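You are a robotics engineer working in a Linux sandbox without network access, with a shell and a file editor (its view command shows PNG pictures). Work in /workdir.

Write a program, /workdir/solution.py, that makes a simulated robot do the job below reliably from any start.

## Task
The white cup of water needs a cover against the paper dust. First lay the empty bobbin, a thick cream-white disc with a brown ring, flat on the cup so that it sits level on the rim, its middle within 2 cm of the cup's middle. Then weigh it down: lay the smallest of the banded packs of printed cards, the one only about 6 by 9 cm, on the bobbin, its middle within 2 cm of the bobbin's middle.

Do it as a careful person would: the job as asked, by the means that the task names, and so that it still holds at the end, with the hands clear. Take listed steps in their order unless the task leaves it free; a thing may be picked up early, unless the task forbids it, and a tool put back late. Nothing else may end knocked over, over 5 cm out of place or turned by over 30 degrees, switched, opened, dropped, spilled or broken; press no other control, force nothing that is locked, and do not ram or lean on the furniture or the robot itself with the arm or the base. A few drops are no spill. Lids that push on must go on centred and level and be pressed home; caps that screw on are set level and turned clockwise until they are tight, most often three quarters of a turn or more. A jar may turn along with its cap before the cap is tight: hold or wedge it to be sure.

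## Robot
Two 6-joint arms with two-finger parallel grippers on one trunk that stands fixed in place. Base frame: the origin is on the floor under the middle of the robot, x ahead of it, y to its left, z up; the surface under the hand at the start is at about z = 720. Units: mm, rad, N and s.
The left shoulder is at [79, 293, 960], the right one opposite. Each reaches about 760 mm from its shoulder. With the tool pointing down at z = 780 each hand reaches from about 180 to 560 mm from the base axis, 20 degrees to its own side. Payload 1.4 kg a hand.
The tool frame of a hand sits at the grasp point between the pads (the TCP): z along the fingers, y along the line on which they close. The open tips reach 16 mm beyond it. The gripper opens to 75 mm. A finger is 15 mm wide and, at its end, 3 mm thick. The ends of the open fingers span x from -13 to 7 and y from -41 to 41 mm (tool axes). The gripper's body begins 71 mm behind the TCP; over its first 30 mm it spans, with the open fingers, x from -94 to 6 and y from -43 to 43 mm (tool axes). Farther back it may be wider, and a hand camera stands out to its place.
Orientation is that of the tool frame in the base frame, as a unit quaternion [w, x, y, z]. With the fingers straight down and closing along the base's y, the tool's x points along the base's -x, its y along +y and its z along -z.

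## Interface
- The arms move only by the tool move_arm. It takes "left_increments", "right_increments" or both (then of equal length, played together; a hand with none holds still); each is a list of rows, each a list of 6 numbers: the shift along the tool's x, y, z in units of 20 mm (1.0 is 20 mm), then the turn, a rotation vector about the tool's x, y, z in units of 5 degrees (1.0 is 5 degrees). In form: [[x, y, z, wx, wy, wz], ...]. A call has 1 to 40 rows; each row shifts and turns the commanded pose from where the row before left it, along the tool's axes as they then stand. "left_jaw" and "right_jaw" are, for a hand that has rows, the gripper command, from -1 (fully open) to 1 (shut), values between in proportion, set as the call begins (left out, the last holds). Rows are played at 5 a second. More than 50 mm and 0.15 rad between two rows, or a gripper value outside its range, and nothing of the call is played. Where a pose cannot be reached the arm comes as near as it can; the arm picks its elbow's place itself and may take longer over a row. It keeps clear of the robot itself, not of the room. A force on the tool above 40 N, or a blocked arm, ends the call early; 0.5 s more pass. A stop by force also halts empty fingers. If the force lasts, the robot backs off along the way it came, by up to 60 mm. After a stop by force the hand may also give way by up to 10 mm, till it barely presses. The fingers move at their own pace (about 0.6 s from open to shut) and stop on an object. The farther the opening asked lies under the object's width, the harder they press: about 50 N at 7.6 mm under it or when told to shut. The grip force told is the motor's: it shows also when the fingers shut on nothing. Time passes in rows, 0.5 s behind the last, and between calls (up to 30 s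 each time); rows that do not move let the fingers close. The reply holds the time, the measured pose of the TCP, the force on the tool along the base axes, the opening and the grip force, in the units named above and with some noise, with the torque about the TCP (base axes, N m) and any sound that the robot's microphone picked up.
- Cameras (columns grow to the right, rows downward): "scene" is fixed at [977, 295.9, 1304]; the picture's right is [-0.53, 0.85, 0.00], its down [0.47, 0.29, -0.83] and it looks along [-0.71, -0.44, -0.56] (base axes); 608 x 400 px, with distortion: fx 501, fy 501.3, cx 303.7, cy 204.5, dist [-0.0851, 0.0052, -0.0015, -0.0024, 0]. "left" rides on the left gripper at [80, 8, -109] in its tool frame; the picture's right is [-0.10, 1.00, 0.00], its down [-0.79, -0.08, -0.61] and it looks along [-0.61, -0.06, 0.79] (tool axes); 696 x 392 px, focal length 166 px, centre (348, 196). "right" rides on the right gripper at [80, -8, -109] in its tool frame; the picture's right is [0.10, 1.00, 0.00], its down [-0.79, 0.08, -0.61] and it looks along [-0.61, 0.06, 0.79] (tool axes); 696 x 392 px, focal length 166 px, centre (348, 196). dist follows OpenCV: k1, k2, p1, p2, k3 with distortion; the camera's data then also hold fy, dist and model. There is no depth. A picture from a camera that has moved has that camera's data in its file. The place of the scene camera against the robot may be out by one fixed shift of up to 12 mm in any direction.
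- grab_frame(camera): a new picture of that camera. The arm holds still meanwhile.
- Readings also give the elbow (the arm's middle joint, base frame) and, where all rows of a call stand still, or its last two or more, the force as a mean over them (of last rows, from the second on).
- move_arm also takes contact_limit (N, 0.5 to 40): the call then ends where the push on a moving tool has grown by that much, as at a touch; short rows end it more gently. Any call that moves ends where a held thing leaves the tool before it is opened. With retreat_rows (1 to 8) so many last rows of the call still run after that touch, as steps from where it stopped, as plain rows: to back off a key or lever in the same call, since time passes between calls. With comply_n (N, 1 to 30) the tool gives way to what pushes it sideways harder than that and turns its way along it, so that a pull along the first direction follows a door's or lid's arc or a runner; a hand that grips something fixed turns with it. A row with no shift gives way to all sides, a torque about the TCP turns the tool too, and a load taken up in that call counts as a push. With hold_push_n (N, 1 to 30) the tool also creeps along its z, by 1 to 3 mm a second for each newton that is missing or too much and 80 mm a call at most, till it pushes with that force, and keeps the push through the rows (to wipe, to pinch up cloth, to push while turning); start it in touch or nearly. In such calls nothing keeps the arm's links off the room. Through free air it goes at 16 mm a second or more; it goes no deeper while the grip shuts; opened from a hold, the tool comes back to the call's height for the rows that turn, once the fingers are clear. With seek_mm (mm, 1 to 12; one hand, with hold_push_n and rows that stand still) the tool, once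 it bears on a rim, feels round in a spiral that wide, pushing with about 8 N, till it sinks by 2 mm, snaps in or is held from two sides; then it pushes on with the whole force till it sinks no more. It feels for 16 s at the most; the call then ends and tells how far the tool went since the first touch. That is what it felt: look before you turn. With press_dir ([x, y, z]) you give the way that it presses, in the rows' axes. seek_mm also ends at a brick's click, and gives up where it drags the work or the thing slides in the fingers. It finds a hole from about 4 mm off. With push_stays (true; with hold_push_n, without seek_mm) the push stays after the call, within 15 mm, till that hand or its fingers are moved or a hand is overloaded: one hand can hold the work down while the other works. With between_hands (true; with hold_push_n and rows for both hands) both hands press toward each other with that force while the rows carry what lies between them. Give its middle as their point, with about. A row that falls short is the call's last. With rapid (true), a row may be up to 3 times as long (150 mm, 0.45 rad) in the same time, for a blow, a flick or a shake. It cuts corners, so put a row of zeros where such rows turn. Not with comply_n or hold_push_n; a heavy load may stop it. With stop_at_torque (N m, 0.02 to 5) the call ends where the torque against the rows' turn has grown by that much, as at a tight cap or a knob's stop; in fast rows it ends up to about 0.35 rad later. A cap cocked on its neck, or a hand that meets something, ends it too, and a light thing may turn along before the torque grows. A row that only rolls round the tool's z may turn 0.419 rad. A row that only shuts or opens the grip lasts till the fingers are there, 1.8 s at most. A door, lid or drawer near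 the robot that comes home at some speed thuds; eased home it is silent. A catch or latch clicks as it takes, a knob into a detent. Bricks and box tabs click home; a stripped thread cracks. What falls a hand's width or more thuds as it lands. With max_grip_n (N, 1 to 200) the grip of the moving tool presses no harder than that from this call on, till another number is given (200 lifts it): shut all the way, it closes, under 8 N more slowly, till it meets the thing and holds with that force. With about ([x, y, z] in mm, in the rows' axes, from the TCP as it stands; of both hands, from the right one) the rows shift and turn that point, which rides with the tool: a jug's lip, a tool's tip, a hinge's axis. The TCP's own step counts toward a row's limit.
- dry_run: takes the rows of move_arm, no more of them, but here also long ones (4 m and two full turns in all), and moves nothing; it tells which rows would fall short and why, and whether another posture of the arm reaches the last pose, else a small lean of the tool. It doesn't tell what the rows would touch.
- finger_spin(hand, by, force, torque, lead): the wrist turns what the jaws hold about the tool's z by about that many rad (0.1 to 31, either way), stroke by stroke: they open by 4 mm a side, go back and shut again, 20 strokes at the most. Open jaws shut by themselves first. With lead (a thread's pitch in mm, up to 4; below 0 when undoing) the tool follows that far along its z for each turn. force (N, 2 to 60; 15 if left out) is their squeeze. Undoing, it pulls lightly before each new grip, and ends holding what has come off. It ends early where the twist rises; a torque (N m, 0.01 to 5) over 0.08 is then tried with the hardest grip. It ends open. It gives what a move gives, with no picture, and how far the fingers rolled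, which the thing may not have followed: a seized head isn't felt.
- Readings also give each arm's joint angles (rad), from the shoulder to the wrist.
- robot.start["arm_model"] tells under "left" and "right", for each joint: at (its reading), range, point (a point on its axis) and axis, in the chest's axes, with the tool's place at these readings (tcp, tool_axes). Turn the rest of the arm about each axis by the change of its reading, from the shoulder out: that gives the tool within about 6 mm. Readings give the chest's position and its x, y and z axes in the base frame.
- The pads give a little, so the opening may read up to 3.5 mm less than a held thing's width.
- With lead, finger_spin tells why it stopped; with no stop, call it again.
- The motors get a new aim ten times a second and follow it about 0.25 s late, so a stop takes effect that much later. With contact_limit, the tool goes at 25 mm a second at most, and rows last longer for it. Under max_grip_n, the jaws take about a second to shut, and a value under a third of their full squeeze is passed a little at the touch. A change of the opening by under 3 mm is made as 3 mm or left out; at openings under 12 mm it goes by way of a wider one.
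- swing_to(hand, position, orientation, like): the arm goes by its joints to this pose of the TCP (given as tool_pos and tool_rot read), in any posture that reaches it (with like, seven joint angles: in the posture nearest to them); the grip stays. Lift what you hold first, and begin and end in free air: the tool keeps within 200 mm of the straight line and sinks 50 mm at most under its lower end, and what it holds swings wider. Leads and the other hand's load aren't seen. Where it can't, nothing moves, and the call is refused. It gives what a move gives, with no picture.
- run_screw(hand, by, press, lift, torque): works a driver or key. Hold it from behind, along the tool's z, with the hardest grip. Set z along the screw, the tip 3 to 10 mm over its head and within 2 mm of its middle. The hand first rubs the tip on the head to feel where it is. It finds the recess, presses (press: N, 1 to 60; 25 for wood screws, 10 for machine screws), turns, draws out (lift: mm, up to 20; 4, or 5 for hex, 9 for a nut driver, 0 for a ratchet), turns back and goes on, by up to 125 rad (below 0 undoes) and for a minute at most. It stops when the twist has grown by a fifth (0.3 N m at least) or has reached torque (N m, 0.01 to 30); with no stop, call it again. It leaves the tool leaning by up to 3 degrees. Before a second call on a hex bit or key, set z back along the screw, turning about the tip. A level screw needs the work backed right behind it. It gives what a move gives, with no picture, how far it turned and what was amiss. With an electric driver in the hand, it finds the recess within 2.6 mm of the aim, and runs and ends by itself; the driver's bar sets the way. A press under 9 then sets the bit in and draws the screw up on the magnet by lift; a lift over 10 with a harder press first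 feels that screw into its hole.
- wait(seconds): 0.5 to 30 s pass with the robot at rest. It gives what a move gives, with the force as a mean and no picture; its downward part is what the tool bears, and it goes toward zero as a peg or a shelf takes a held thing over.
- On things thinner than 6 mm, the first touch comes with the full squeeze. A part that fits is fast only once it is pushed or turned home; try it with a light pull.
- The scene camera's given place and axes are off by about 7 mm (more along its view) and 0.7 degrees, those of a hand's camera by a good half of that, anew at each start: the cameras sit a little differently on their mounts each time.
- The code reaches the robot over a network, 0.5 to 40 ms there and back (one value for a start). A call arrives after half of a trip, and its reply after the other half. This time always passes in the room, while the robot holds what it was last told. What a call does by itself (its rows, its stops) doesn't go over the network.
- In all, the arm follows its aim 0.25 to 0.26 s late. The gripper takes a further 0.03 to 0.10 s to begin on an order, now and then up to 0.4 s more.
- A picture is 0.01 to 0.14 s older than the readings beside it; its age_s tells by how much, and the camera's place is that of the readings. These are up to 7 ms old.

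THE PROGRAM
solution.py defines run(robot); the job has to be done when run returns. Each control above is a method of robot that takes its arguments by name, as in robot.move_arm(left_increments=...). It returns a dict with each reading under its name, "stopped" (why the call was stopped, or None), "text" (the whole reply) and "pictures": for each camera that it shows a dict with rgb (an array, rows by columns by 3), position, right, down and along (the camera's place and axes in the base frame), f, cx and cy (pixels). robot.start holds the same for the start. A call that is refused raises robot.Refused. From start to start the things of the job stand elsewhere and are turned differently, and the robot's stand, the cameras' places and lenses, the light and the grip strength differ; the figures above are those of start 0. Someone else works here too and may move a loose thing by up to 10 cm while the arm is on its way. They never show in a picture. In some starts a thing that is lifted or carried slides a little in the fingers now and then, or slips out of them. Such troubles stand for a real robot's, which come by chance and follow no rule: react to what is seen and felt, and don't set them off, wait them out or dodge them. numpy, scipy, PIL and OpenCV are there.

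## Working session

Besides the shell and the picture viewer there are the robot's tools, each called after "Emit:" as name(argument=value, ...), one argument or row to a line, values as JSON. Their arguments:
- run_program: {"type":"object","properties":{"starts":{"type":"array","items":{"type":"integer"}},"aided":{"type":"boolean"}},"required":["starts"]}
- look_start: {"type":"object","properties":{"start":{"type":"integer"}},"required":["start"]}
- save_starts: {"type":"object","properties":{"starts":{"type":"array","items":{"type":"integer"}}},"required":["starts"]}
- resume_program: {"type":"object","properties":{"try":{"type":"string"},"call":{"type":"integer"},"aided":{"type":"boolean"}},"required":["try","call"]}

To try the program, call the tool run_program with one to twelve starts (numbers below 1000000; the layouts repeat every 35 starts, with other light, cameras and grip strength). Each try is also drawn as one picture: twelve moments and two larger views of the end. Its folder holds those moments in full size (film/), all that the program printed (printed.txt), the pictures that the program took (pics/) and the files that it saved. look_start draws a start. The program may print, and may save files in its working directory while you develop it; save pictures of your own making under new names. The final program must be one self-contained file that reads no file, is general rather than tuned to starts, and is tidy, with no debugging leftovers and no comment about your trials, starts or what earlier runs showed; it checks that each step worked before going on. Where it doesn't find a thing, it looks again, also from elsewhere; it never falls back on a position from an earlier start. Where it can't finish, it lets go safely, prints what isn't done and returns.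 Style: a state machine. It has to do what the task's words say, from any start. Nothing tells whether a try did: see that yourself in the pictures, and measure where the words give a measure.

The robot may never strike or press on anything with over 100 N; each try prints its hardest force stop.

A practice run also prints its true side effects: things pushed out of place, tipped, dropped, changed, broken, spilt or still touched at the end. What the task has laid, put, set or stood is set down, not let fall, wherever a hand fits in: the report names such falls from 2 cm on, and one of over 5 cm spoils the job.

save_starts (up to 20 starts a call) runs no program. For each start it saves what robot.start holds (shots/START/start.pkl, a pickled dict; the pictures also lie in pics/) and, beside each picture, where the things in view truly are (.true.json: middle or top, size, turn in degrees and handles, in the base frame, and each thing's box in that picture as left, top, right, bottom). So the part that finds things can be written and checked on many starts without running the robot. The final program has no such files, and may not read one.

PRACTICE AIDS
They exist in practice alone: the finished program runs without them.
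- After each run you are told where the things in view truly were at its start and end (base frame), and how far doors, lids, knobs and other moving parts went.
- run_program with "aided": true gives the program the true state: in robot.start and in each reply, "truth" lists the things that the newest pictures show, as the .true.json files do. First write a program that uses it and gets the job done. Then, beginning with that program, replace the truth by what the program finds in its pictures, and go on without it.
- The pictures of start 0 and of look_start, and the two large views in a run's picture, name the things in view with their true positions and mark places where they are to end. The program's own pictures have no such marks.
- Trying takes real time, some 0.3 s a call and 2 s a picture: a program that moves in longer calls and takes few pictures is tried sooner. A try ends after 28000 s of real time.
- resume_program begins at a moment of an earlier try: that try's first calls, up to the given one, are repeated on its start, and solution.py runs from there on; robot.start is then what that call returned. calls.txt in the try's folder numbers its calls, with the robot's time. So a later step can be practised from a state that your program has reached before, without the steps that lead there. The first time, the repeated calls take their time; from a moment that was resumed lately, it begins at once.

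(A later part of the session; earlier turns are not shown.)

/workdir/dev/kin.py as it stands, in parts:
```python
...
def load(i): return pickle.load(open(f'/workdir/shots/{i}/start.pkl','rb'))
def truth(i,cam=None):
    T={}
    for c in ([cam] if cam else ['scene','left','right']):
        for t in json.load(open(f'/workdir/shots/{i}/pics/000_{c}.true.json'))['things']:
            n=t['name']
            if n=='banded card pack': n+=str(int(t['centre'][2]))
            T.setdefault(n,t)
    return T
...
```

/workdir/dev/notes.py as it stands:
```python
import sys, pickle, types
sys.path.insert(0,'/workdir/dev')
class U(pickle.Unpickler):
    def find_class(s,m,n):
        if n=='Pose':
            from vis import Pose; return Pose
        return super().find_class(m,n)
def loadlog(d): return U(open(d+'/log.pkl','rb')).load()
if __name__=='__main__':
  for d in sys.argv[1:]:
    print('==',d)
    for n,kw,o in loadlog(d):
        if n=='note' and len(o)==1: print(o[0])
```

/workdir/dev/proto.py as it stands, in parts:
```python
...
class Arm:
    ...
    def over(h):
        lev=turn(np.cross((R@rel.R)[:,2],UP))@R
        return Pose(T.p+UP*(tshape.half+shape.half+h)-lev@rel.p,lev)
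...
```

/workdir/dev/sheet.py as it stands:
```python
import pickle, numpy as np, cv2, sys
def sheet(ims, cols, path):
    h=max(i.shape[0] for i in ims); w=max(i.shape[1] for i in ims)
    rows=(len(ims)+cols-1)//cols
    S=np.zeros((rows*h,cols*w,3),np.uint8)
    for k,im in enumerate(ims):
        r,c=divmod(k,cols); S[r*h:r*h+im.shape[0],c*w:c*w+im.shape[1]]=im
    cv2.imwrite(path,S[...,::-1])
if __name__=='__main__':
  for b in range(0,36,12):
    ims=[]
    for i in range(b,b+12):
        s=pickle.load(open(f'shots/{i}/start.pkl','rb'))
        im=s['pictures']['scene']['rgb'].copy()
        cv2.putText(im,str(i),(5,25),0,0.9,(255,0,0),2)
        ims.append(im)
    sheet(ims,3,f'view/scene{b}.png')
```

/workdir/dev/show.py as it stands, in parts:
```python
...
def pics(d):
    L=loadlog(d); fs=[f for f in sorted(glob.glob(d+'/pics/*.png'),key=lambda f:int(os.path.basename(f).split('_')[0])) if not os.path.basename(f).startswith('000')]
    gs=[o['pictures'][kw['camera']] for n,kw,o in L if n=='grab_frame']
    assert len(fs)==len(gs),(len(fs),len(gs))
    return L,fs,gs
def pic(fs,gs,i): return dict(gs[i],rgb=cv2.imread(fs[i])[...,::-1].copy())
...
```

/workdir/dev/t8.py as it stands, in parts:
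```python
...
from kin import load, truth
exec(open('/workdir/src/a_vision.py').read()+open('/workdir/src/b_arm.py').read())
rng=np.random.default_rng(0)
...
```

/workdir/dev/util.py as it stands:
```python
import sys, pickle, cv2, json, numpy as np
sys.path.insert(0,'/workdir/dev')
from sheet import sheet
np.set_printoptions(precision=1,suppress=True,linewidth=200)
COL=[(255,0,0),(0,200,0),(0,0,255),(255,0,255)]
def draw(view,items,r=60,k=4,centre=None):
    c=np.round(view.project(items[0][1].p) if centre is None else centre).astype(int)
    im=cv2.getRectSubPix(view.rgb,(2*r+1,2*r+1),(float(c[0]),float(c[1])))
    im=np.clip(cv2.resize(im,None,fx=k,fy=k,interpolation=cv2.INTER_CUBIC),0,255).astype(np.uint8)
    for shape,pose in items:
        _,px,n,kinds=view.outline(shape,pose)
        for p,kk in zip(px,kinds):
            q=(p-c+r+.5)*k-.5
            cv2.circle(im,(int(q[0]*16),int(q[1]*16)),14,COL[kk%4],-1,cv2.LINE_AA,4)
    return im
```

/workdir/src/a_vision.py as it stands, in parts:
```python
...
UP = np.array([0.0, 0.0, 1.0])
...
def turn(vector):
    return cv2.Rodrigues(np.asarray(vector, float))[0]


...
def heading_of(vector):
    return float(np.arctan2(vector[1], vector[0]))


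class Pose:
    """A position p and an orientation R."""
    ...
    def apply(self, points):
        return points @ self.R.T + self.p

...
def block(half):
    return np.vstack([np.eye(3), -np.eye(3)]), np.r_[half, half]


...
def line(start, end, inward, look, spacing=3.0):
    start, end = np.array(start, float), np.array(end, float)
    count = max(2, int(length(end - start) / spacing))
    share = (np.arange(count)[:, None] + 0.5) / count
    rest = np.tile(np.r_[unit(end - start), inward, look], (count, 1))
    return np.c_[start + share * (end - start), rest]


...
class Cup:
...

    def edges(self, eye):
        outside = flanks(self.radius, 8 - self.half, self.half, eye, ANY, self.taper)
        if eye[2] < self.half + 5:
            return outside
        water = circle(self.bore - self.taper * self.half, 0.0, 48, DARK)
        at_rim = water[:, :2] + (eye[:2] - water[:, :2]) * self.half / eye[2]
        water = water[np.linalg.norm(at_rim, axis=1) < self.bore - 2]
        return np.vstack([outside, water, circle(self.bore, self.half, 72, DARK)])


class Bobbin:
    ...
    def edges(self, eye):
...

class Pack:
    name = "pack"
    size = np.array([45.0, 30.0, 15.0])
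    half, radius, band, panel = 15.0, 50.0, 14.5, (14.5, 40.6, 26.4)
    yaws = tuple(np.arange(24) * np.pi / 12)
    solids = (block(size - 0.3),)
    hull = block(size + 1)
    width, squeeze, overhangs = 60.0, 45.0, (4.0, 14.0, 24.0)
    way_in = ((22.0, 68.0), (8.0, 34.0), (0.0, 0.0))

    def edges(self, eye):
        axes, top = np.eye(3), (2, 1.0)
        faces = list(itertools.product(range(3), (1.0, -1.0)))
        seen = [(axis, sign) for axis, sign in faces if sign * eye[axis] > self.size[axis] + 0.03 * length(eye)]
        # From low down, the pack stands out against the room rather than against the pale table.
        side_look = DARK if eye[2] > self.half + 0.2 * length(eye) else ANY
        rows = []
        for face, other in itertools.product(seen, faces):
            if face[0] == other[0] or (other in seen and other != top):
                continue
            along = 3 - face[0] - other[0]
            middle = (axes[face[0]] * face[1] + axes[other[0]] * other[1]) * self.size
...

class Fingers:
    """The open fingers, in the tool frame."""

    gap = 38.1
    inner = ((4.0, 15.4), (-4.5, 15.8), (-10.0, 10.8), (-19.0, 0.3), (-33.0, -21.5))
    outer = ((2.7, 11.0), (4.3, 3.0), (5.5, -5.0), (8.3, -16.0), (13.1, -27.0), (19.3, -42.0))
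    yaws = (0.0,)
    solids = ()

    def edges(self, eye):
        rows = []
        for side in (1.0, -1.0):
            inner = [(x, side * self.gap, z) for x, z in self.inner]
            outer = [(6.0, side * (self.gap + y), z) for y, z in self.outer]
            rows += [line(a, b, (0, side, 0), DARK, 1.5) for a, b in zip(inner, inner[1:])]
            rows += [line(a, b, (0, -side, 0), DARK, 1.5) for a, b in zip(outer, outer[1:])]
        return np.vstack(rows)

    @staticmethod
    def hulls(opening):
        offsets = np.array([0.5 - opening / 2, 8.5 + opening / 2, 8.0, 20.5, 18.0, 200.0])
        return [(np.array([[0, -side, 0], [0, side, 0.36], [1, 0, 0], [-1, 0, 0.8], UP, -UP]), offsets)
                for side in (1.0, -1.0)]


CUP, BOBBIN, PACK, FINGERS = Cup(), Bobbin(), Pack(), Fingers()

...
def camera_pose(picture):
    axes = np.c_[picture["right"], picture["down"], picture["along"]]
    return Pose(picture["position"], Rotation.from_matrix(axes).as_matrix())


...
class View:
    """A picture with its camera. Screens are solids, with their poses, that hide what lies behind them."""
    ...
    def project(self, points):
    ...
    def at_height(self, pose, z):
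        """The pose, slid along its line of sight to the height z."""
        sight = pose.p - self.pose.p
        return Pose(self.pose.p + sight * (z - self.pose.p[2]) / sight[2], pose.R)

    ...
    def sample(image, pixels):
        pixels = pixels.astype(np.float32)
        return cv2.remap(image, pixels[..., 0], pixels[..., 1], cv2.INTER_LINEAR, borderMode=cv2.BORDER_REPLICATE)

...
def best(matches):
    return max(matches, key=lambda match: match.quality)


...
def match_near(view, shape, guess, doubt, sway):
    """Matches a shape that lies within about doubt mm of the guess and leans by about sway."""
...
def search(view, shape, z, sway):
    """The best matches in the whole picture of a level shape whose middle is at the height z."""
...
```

```bash
cd /workdir/dev; python3 - <<'E'
from util import *
ims=[cv2.imread(f'/workdir/shots/{i}/pics/000_scene.png') for i in (30,27,15,28,26,4)]
sheet(ims,3,'/workdir/view/m.png')
E
python3 notes.py ../runs/011_start25 | grep -n -E "^#|picture|grip|noted" | head -60
```

```text
2:# survey call 0
3:  -- picture 0 scene call 1 E[ 362 -249  733] t0 W[438 -98 758] t0 S[396  20 735] t0
7:# plan call 1
8:   grip bobbin right h43 t33.0 o0 cost 0.2 spot None twist [0. 0. 0.] mount q0.50
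9:# approach call 1
10:  -- picture 1 right call 6 E[ 362 -249  733] t0 W[438 -98 758] t0 S[396  20 735] t0
12:   grip bobbin right h40 t33.0 o0 cost 0.2 spot None twist [ 0.5  1.5 -0.4] mount q0.84
13:# reach_in call 6
14:  -- picture 2 right call 8 E[ 362 -253  733] t0 W[438 -98 758] t0 S[396  20 735] t0
17:  -- picture 3 right call 12 E[ 358 -317  733] t0 W[438 -98 758] t0 S[396  20 735] t0
19:!! noted the bobbin is no longer where it was
20:# recover call 12
21:# survey call 16
22:  -- picture 4 scene call 17 E[ 358 -317  733] t0 W[438 -98 758] t0 S[396  20 735] t0
26:# plan call 17
27:   grip bobbin right h31 t33.0 o0 cost 0.4 spot None twist [ 0.7  1.8 -0.5] mount q0.93
28:# approach call 17
29:  -- picture 5 right call 20 E[ 358 -317  733] t0 W[438 -98 758] t0 S[396  20 735] t0
31:   grip bobbin right h-34 t33.0 o0 cost 0.2 spot None twist [ 0.5  1.4 -0.4] mount q0.93
32:# reach_in call 20
33:  -- picture 6 right call 22 E[ 358 -317  733] t0 W[438 -98 758] t0 S[396  20 735] t0
36:  -- picture 7 right call 26 E[ 358 -317  733] t0 W[438 -98 758] t0 S[396  20 735] t0
39:  -- picture 8 right call 30 E[ 358 -317  733] t0 W[438 -98 758] t0 S[396  20 735] t0
42:  -- picture 9 right call 34 E[ 359 -316  733] t0 W[438 -98 758] t0 S[396  20 735] t0
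45:  -- picture 10 right call 38 E[ 360 -317  733] t0 W[438 -98 758] t0 S[396  20 735] t0
47:# grasp call 38
48:# lift call 39
50:  -- picture 11 right call 42 E[ 359 -317  757] t0 W[438 -98 758] t0 S[396  20 735] t0
53:# carry call 42
54:# aim call 44
55:  -- picture 12 right call 45 E[ 468 -200  864] t1 W[438 -98 758] t0 S[396  20 735] t0
59:  -- picture 13 right call 47 E[ 437 -100  862] t0 W[438 -98 758] t0 S[396  20 735] t0
63:  -- picture 14 right call 53 E[436 -98 834] t0 W[438 -98 758] t0 S[396  20 735] t0
67:  -- picture 15 right call 56 E[435 -99 823] t0 W[438 -98 758] t0 S[396  20 735] t0
71:# lay call 56
74:# inspect call 65
75:  -- picture 16 right call 66 E[ 435 -100  808] t0 W[438 -98 758] t0 S[396  20 735] t0
78:# survey call 67
79:  -- picture 17 scene call 68 E[ 435 -100  808] t0 W[438 -98 758] t0 S[396  20 735] t0
84:# plan call 68
85:   grip pack right h42 t33.0 o4 cost 1.1 spot None twist [ 1.7  1.8 -1.1] mount q0.96
86:# approach call 68
87:  -- picture 18 right call 71 E[ 435 -100  808] t0 W[438 -98 758] t0 S[396  20 735] t0
89:   grip pack right h42 t33.0 o4 cost 1.1 spot None twist [ 2.   2.1 -1.4] mount q0.96
90:# reach_in call 71
91:  -- picture 19 right call 73 E[ 435 -100  808] t0 W[438 -98 758] t0 S[396  20 735] t0
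94:  -- picture 20 right call 77 E[ 435 -100  808] t0 W[438 -98 758] t0 S[396  20 735] t0
96:!! noted the hand is blocked
97:# recover call 84
98:# survey call 88
99:  -- picture 21 scene call 89 E[ 435 -100  808] t0 W[438 -98 758] t0 S[396  20 735] t0
104:# plan call 89
105:   grip pack right h42 t33.0 o4 cost 1.2 spot None twist [ 2.2  2.1 -1.5] mount q0.96
106:# approach call 89
107:  -- picture 22 right call 92 E[ 435 -100  808] t0 W[438 -98 758] t0 S[396  20 735] t0
109:   grip pack right h42 t33.0 o4 cost 1.1 spot None twist [ 1.9  2.2 -1.3] mount q0.96
110:# reach_in call 92
111:  -- picture 23 right call 94 E[ 435 -100  808] t0 W[438 -98 758] t0 S[396  20 735] t0
114:  -- picture 24 right call 98 E[ 435 -100  808] t0 W[438 -98 758] t0 S[396  20 735] t0
117:  -- picture 25 right call 104 E[ 435 -100  808] t0 W[438 -98 758] t0 S[396  20 735] t0
```

View /workdir/view/m.png

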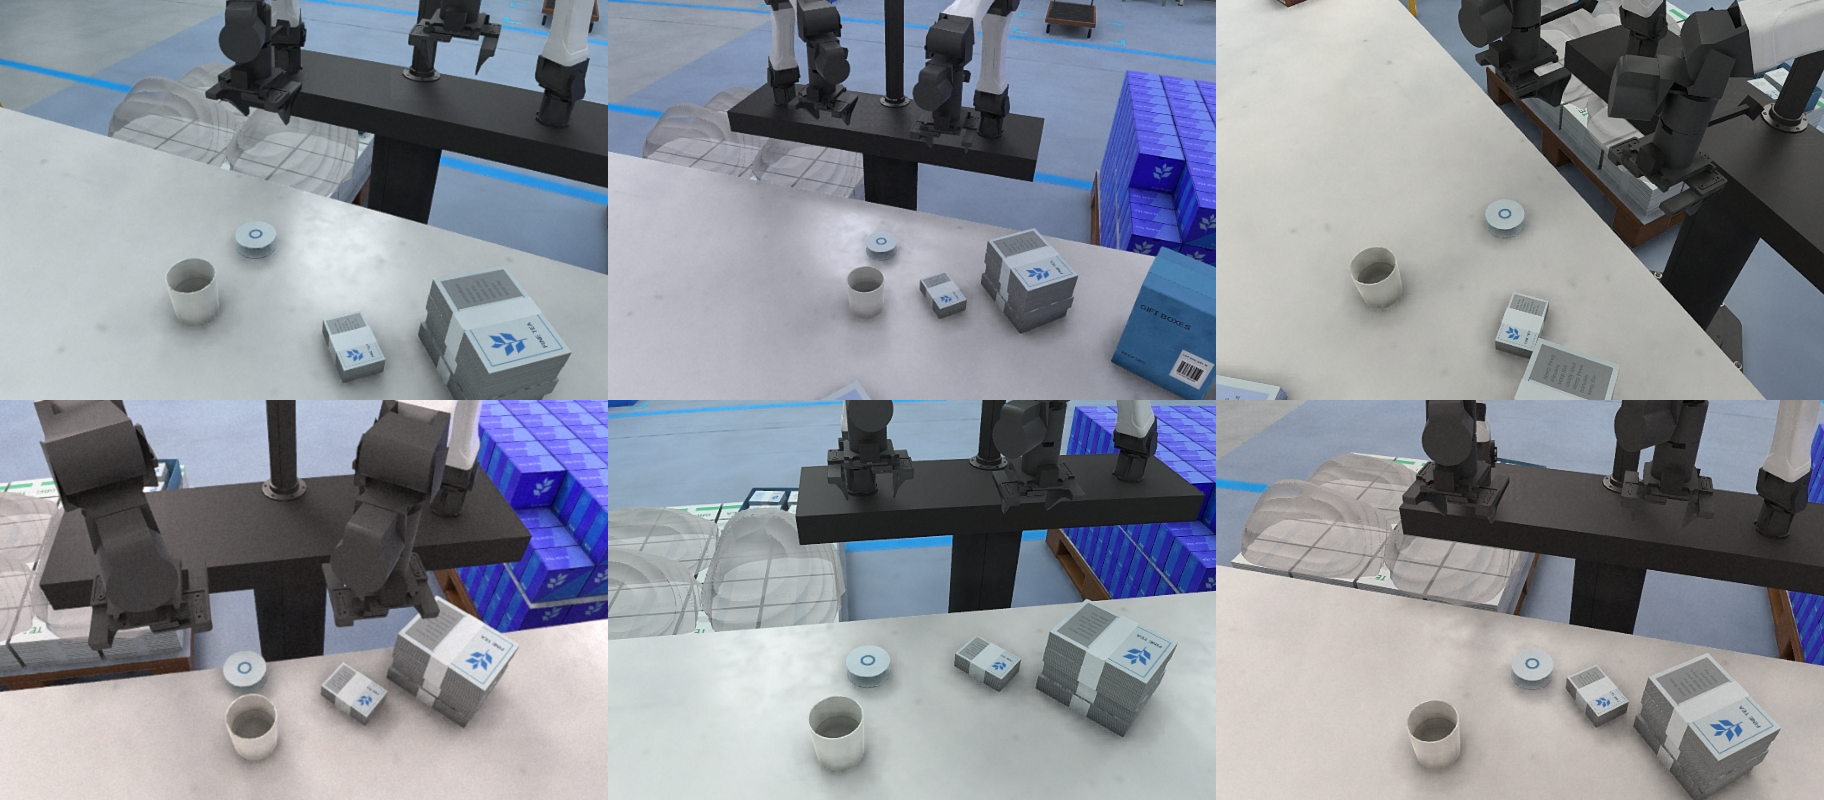

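```bash
cd /workdir/dev; cat > t11.py <<'E'
"""collect the overlook views of the pack from runs"""
import sys, glob
sys.path.insert(0,'/workdir/src')
from util import *
from show import pics, pic
from a_vision import *
out=[]
for d in sorted(glob.glob('../runs/01[01]_*')):
    L,fs,gs=pics(d); state=None; cur=None
    for n,kw,o in L:
        if n=='note' and o[0].startswith('# '): state=o[0].split()[1]
        if n=='fit' and o['name']=='pack' and state=='approach':
            out.append(dict(run=d,grab=o['grab'],pic=pic(fs,gs,o['grab']),cam=o['cam'],pose=o['pose'],q=o['q'],truth=o['truth'],screens=o['screens']))
print(len(out))
pickle.dump(out,open('/workdir/view/over.pkl','wb'))
sel=[o for o in out if o['run'].split('start')[1] in ('25','4','15','34','26','17')][:6]
sheet([o['pic']['rgb'][...,::-1].copy() for o in sel],2,'/workdir/view/m.png'); print([(o['run'],o['grab']) for o in sel])
E
python3 t11.py
```

```text
30
[('../runs/010_start15', 13), ('../runs/010_start15', 22), ('../runs/010_start26', 13), ('../runs/011_start15', 14), ('../runs/011_start17', 18), ('../runs/011_start25', 18)]
```

View /workdir/view/m.png

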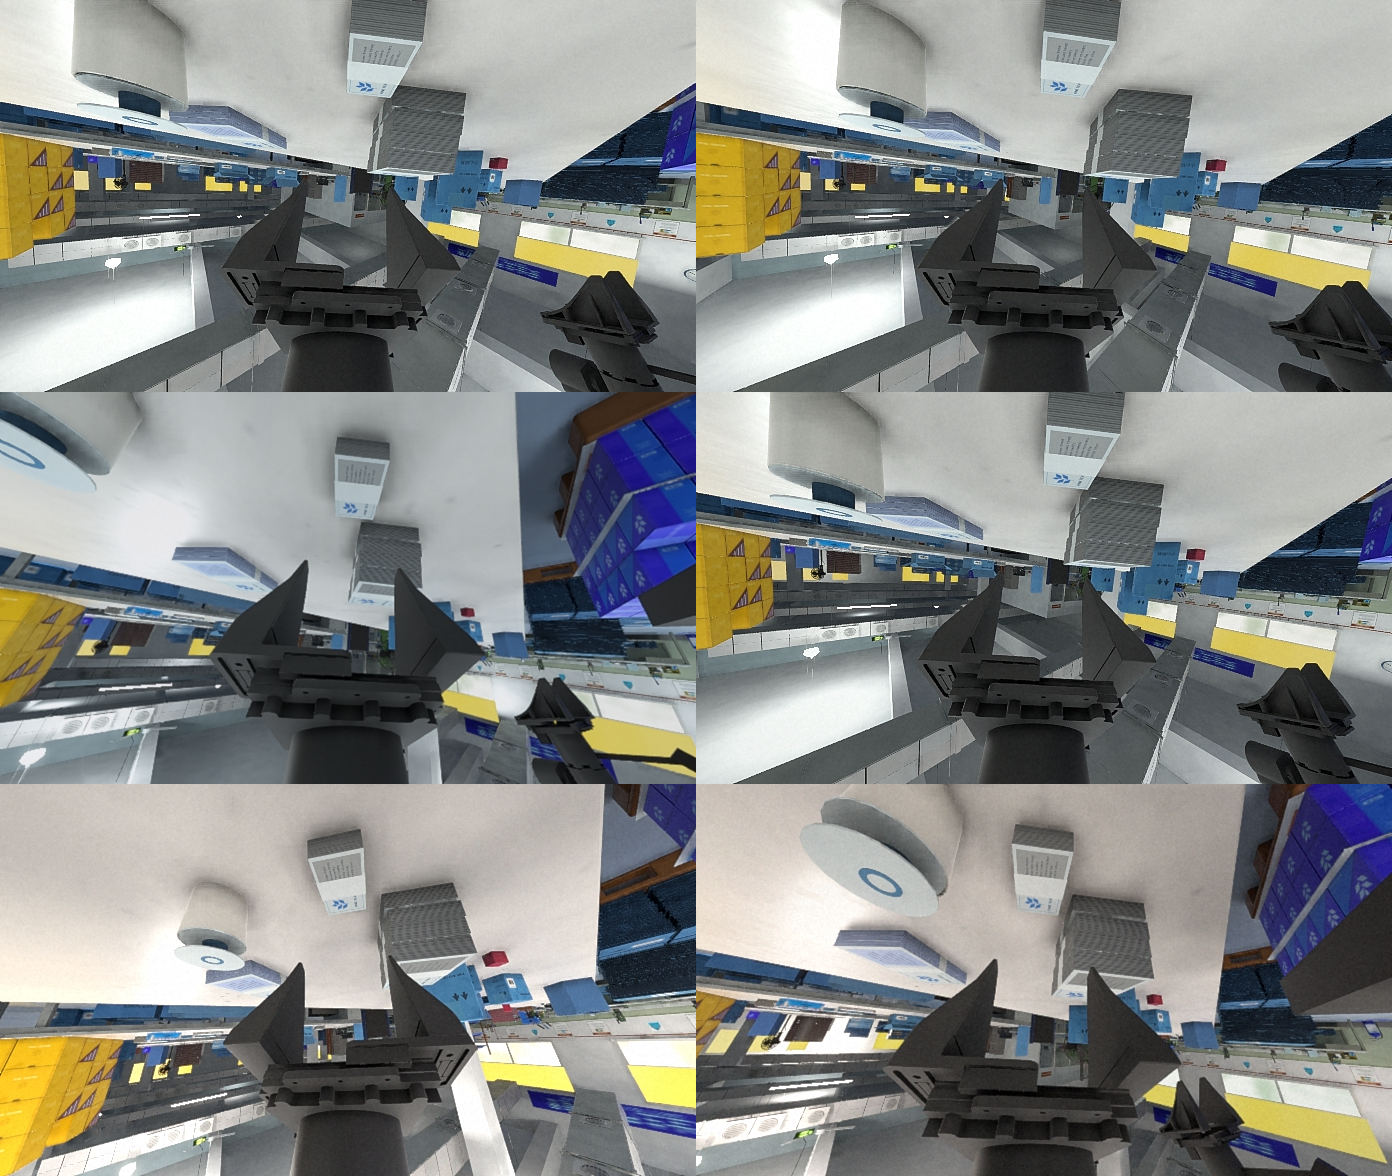

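```bash
cd /workdir/dev; cat > t12.py <<'E'
import sys; sys.path.insert(0,'/workdir/src')
from util import *
from a_vision import *
from kin import load, truth
ims=[]
for i in (25,26,4,30,0,3):
    s=load(i); pic=s['pictures']['scene']; v=View(pic,camera_pose(pic)); T=truth(i)
    t=T['banded card pack825']; P=Pose(t['centre'],turn(UP*np.radians(t['yaw'])))
    g=np.stack(np.meshgrid(np.arange(-100,100,1/3),np.arange(-80,80,1/3),[15.0]),-1)[:,:,0]
    im=v.sample(pic['rgb'],v.project(P.apply(g)))[...,::-1].copy()
    for x in range(-100,100,10): cv2.line(im,((x+100)*3,0),((x+100)*3,8 if x%50 else 20),(0,0,255))
    for y in range(-80,80,10): cv2.line(im,(0,(y+80)*3),(8 if y%50 else 20,(y+80)*3),(0,0,255))
    ims.append(im)
sheet(ims,3,'/workdir/view/m.png')
E
python3 t12.py
```

```text
(no output)
```

View /workdir/view/m.png

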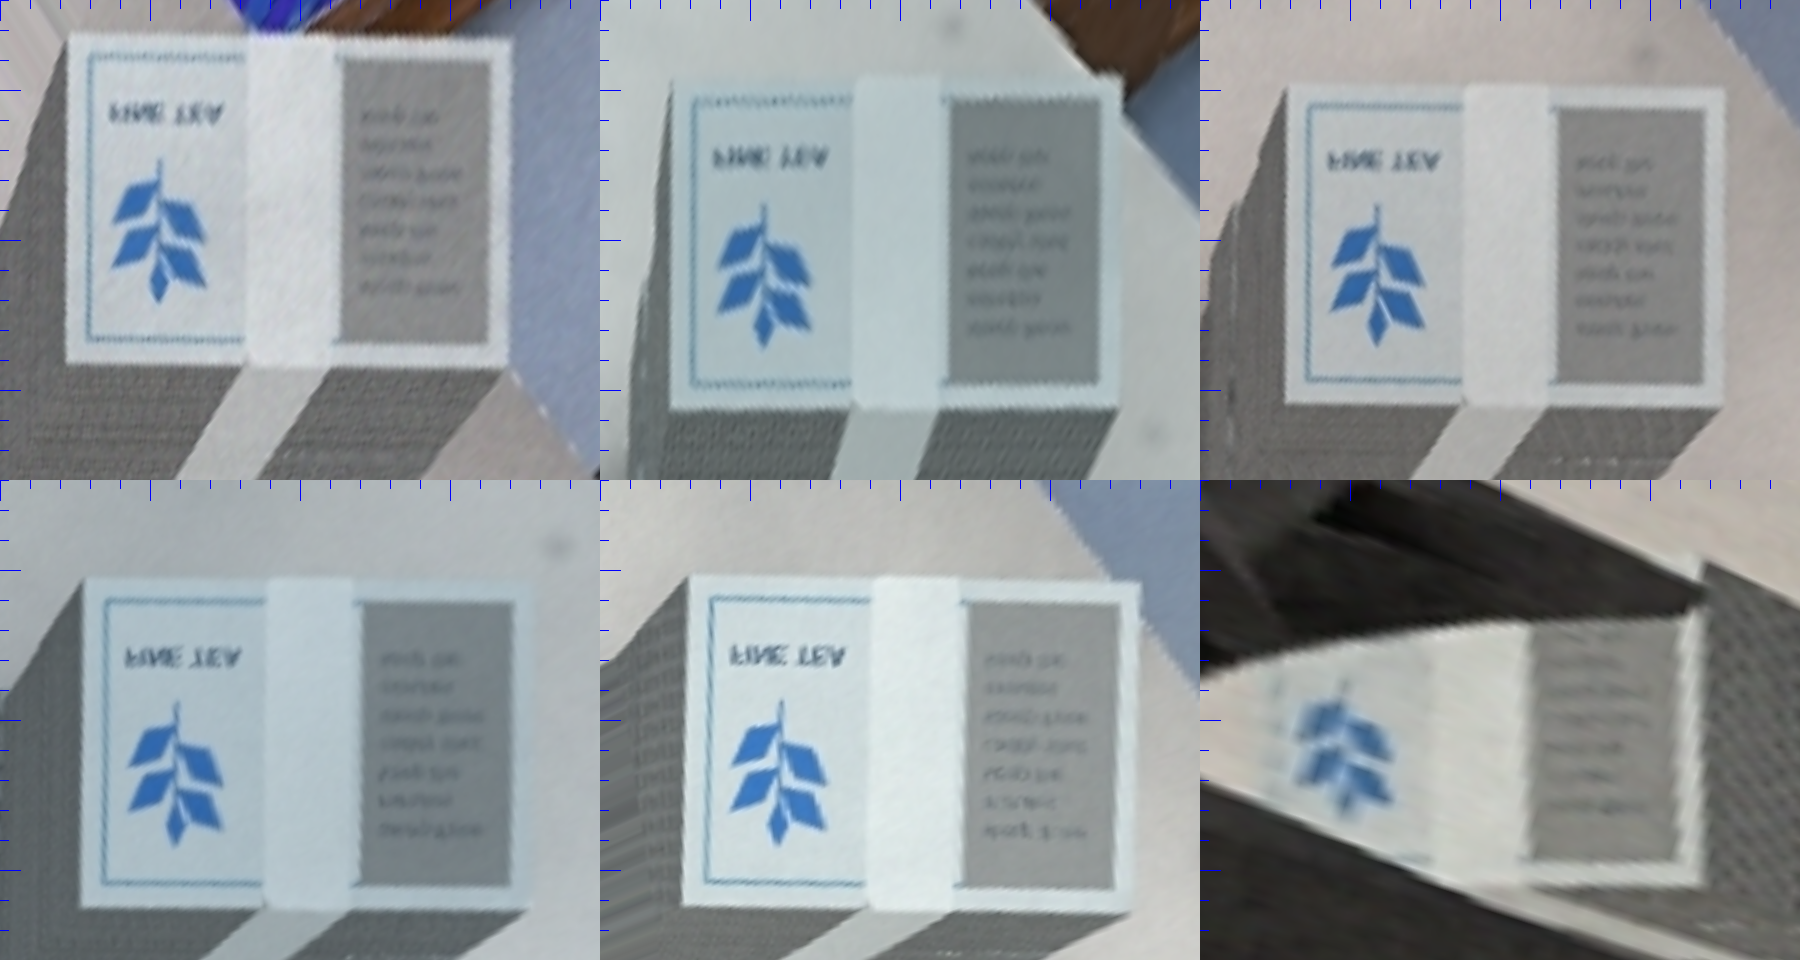

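```bash
cd /workdir; cp -r src src_v11; python3 - <<'E'
s=open('src/a_vision.py').read()
old=s[s.index('class Pack:'):s.index('    def edges(self, eye):\n        axes, top')]
new='''class Pack:
    name = "pack"
    size = np.array([45.0, 30.0, 15.0])
    half, band, panel = 15.0, 14.5, (14.5, 40.6, 26.4)
    yaws = tuple(np.arange(24) * np.pi / 12)
    solids = (block(size - 0.3),)
    hull = block(size + 1)
    width, squeeze, overhangs = 60.0, 45.0, (4.0, 14.0, 24.0)
    way_in = ((22.0, 68.0), (8.0, 34.0), (0.0, 0.0))

    def distance(self, points):
        return np.linalg.norm(np.maximum(np.abs(points) - self.size, 0.0), axis=-1)

'''
s=s.replace(old,new)
s=s.replace('''class Fingers:''','''class Stack(Pack):
    """The large packs, which lie on one another and are only to be kept clear of."""

    name = "stack"
    size = np.array([75.0, 55.0, 60.0])
    half, panel = 60.0, (17.5, 68.0, 48.2)
    solids = (block(size - 0.3),)


class Fingers:''')
s=s.replace("CUP, BOBBIN, PACK, FINGERS = Cup(), Bobbin(), Pack(), Fingers()","CUP, BOBBIN, PACK, STACK, FINGERS = Cup(), Bobbin(), Pack(), Stack(), Fingers()")
open('src/a_vision.py','w').write(s)
E
cd dev; cat > t13.py <<'E'
import sys; sys.path.insert(0,'/workdir/src')
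from util import *
from a_vision import *
from kin import load, truth
import time
def yaw(p): return np.degrees(heading_of(p.R[:,0]))
if sys.argv[1]=='scene':
  for i in range(40):
    s=load(i); pic=s['pictures']['scene']; v=View(pic,camera_pose(pic)); T=truth(i); t0=time.time()
    c=np.array(T['banded card pack825']['centre'])-[1,0,45]
    r=search(v,STACK,780,0.015); t1=time.time()
    k=best(search(v,PACK,735,0.015)); dk=v.at_height(k.pose,735).p-T['small banded card pack']['centre']
    d=lambda m: np.linalg.norm(v.at_height(m.pose,780).p-c)
    good=[m for m in r if d(m)<35]; bad=[m for m in r if d(m)>=35]; g=best(good) if good else None
    print(i,(f'{g.quality:.2f} rel {(v.at_height(g.pose,780).p-c-dk)[:2]} dz{g.pose.p[2]-780:3.0f} yaw {yaw(g.pose):.0f}' if g else 'MISS').ljust(46)+f' bad {max([m.quality for m in bad]+[0]):.2f}','%.1fs'%(t1-t0))
else:
  for o in pickle.load(open('/workdir/view/over.pkl','rb')):
    i=int(o['run'].split('start')[1]); T=truth(i); c=np.array(T['banded card pack825']['centre'])-[1,0,45]
    v=View(o['pic'],Pose(*o['cam'])); v.screens=[(s,Pose(a,b)) for s,a,b in o['screens']]
    if o['q']<0.5 or 'small' not in o['truth']: continue
    P=Pose(*o['pose']); fix=Pose(P.p,turn(P.levelling))@Pose(-P.p); v.pose=fix@v.pose; v.screens=[(s,fix@p) for s,p in v.screens]
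    dk=P.p-o['truth']['small']['centre']; t0=time.time()
    r=search(v,STACK,P.p[2]+45,0.03); t1=time.time()
    d=lambda m: np.linalg.norm(m.pose.p-c-dk)
    good=[m for m in r if d(m)<35]; bad=[m for m in r if d(m)>=35]; g=best(good) if good else None
    n=match_near(v,STACK,Pose(c+dk+[12,-12,0],turn(UP*np.radians(-141))),20,0.02)
    print(i,(f'{g.quality:.2f} rel {(g.pose.p-c-dk)} yaw {yaw(g.pose):.0f}' if g else 'MISS').ljust(46)+f' bad {max([m.quality for m in bad]+[0]):.2f}','%.1fs'%(t1-t0),'near %.2f'%n.quality,n.pose.p-c-dk,'%.0f'%yaw(n.pose))
E
python3 t13.py scene > /tmp/a.txt & python3 t13.py hand > /tmp/b.txt; wait; cat /tmp/a.txt /tmp/b.txt
```

```text
0 0.79 rel [-0.6  0.9] dz  2 yaw -141            bad 0.00 3.8s
1 0.63 rel [1.8 2.9] dz  5 yaw -140              bad 0.34 3.4s
2 0.67 rel [1.  1.1] dz -2 yaw -141              bad 0.20 3.8s
3 0.51 rel [-1.   0.8] dz  4 yaw -139            bad 0.00 3.3s
4 0.72 rel [ 0.7 -2.9] dz-14 yaw -141            bad 0.00 4.0s
5 0.76 rel [-3.6 -0.5] dz  5 yaw -140            bad 0.29 4.2s
6 0.76 rel [ 1.1 -3.4] dz-10 yaw -141            bad 0.00 4.7s
7 0.74 rel [0.2 0.1] dz -2 yaw -142              bad 0.00 3.8s
8 0.71 rel [1.7 1.1] dz  3 yaw -142              bad 0.36 4.3s
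9 0.73 rel [1.5 1. ] dz  4 yaw -141              bad 0.32 4.1s
10 0.74 rel [ 1.2 -0.6] dz -4 yaw -142            bad 0.31 3.0s
11 0.69 rel [-1.9 -1.5] dz -3 yaw -141            bad 0.00 3.7s
12 0.74 rel [ 2.3 -6.7] dz-21 yaw -141            bad 0.31 4.7s
13 0.65 rel [ 3.8 -3.9] dz-13 yaw -141            bad 0.00 4.0s
14 0.70 rel [2.5 1.8] dz  4 yaw -141              bad 0.00 3.7s
15 MISS                                           bad 0.30 4.0s
16 0.70 rel [ 3.1 -1.9] dz-13 yaw -142            bad 0.00 3.1s
17 0.71 rel [ 3.5 -0.6] dz  0 yaw -142            bad 0.00 3.6s
18 0.71 rel [1.8 6.5] dz 13 yaw -143              bad 0.26 4.1s
19 0.63 rel [ 0.6 -0.7] dz -2 yaw -141            bad 0.00 3.9s
20 MISS                                           bad 0.32 4.0s
21 MISS                                           bad 0.29 4.4s
22 MISS                                           bad 0.32 3.5s
23 0.77 rel [-0.9 -1.3] dz -9 yaw -141            bad 0.36 4.1s
24 0.69 rel [2.5 1.9] dz  8 yaw -142              bad 0.00 4.8s
25 0.67 rel [ 0.3 -1.2] dz -4 yaw -142            bad 0.24 3.4s
26 0.67 rel [ 3.5 -1.6] dz -3 yaw -141            bad 0.00 4.0s
27 0.71 rel [2.5 2. ] dz  2 yaw -141              bad 0.26 3.1s
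28 0.66 rel [ 0.5 -0.9] dz -4 yaw -141            bad 0.23 3.3s
29 0.67 rel [ 1.1 -1.6] dz -2 yaw -141            bad 0.00 4.2s
30 0.74 rel [1.2 0.4] dz -0 yaw -141              bad 0.22 4.0s
31 0.67 rel [1.1 2.1] dz  7 yaw -141              bad 0.00 3.6s
32 0.58 rel [ 5.  -0.3] dz -3 yaw -142            bad 0.40 4.3s
33 0.70 rel [ 1.7 -1.4] dz-10 yaw -141            bad 0.00 3.1s
34 0.72 rel [0.7 2. ] dz  3 yaw -141              bad 0.00 3.6s
35 0.77 rel [0.4 0.7] dz -1 yaw -141              bad 0.00 3.9s
36 0.70 rel [ 1.2 -0.6] dz -5 yaw -141            bad 0.23 3.8s
37 0.72 rel [-1.3  0.3] dz  4 yaw -141            bad 0.00 3.7s
38 0.67 rel [0.2 1.7] dz  6 yaw -141              bad 0.23 4.0s
39 0.66 rel [ 0.7 -4.9] dz-19 yaw -141            bad 0.33 4.7s
10 0.30 rel [-18.1   5.7   2.4] yaw -136          bad 0.40 15.5s near 0.68 [-8.  -1.7  0.8] -137
13 0.54 rel [ 1.1 13.2 -2.5] yaw -138             bad 0.30 14.1s near 0.62 [-9.8 -1.8  0.7] -137
13 0.51 rel [ 5.7 21.2 -3.5] yaw -139             bad 0.25 13.9s near 0.62 [-10.8  -2.3   1. ] -137
13 0.62 rel [-11.9  -2.6   3.4] yaw -136          bad 0.38 12.9s near 0.63 [-11.   -3.1   3.4] -137
15 0.34 rel [20.  21.5  0.5] yaw 44               bad 0.47 14.3s near 0.57 [-1.6 -1.4  0.4] -139
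15 0.53 rel [-3.4 -0.9  0.4] yaw 41               bad 0.44 14.1s near 0.58 [-3.4 -1.1  0.5] -139
26 0.53 rel [-1.3 -5.8  1. ] yaw -136             bad 0.25 17.7s near 0.55 [-6.5 -2.   1.5] -140
3 0.66 rel [-4.6 -1.5  1.2] yaw -138             bad 0.23 17.2s near 0.65 [-4.8 -2.   1.7] -138
3 0.65 rel [-3.5 -1.   1.1] yaw -138             bad 0.28 17.6s near 0.66 [-2.9 -1.8  1.7] -139
3 0.65 rel [-4.5 -1.6  0.8] yaw -138             bad 0.26 17.4s near 0.65 [-4.6 -1.8  1.1] -138
30 0.57 rel [-0.7 -0.5  0.4] yaw -139             bad 0.39 13.3s near 0.57 [-0.1 -1.2  0.4] -141
5 0.54 rel [-0.  11.1 -1.6] yaw -139             bad 0.24 13.7s near 0.63 [-4.1 -2.2  0.4] -138
7 0.63 rel [-12.3  -2.8  -0.6] yaw -135          bad 0.25 17.8s near 0.63 [-11.7  -3.1  -0.2] -136
11 0.68 rel [-8.4 -3.2  1.8] yaw -137             bad 0.17 18.0s near 0.69 [-8.2 -3.3  1.9] -137
13 0.50 rel [ 8.2 22.8 -3. ] yaw -139             bad 0.25 13.1s near 0.62 [-9.8 -1.8  1.7] -137
15 0.35 rel [ 6.4 32.  -2.2] yaw -133             bad 0.43 13.6s near 0.56 [-3.1 -1.   0.3] -138
17 0.38 rel [-16.9   6.8   1.8] yaw -135          bad 0.27 16.9s near 0.68 [-7.  -1.1  0.4] -137
2 0.43 rel [ 6.5 15.1 -2.6] yaw -143             bad 0.00 16.0s near 0.55 [-3.9 -2.1  1.7] -139
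21 0.57 rel [-1.1 -0.4 -1.7] yaw -139             bad 0.36 16.6s near 0.57 [-1.2 -0.2 -1.7] -140
25 0.63 rel [-0.2 -0.3 -1.3] yaw -139             bad 0.28 15.3s near 0.63 [ 0.1 -1.3 -0. ] -141
25 0.60 rel [-1.2 -0.8  1.9] yaw -138             bad 0.28 15.1s near 0.58 [-0.9 -0.5  2.9] -139
27 0.67 rel [-1.  -0.6  0.4] yaw -139             bad 0.33 16.5s near 0.67 [-1.1 -0.7  0.5] -139
28 0.28 rel [-2.3  7.4  2.6] yaw -141             bad 0.42 13.2s near 0.68 [ 7.6 -0.8  0.3] -142
28 0.50 rel [18.3 16.2 -6.1] yaw -146             bad 0.45 13.1s near 0.66 [ 6.8  0.3 -1. ] -142
28 0.54 rel [12.3  7.1 -2. ] yaw -145             bad 0.40 13.2s near 0.66 [ 6.7 -0.7  0.6] -143
31 MISS                                           bad 0.59 16.8s near 0.65 [ 4.8 -1.4  1.3] -142
31 0.67 rel [ 6.7 -1.4  1.4] yaw -141             bad 0.50 17.2s near 0.67 [ 6.7 -1.4  1.4] -141
34 0.39 rel [-9.3 -8.8  1.1] yaw 43               bad 0.24 16.6s near 0.69 [-4.2 -1.5  0.8] -138
34 0.66 rel [-4.5 -1.7  0.8] yaw -138             bad 0.22 16.3s near 0.66 [-3.8 -2.8  1.4] -139
4 MISS                                           bad 0.43 15.9s near 0.54 [-4.7  0.4 -1.4] -139
```

```bash
cd /workdir/dev; python3 - <<'E'
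from util import *
ims=[cv2.imread(f'/workdir/shots/{i}/pics/000_scene.png') for i in (15,20,21,22)]
ims+=[cv2.imread(f'/workdir/shots/{i}/pics/000_left.png')[:,44:652] for i in (15,20,21,22)]
sheet(ims,4,'/workdir/view/m.png')
E
```

```text
(no output)
```

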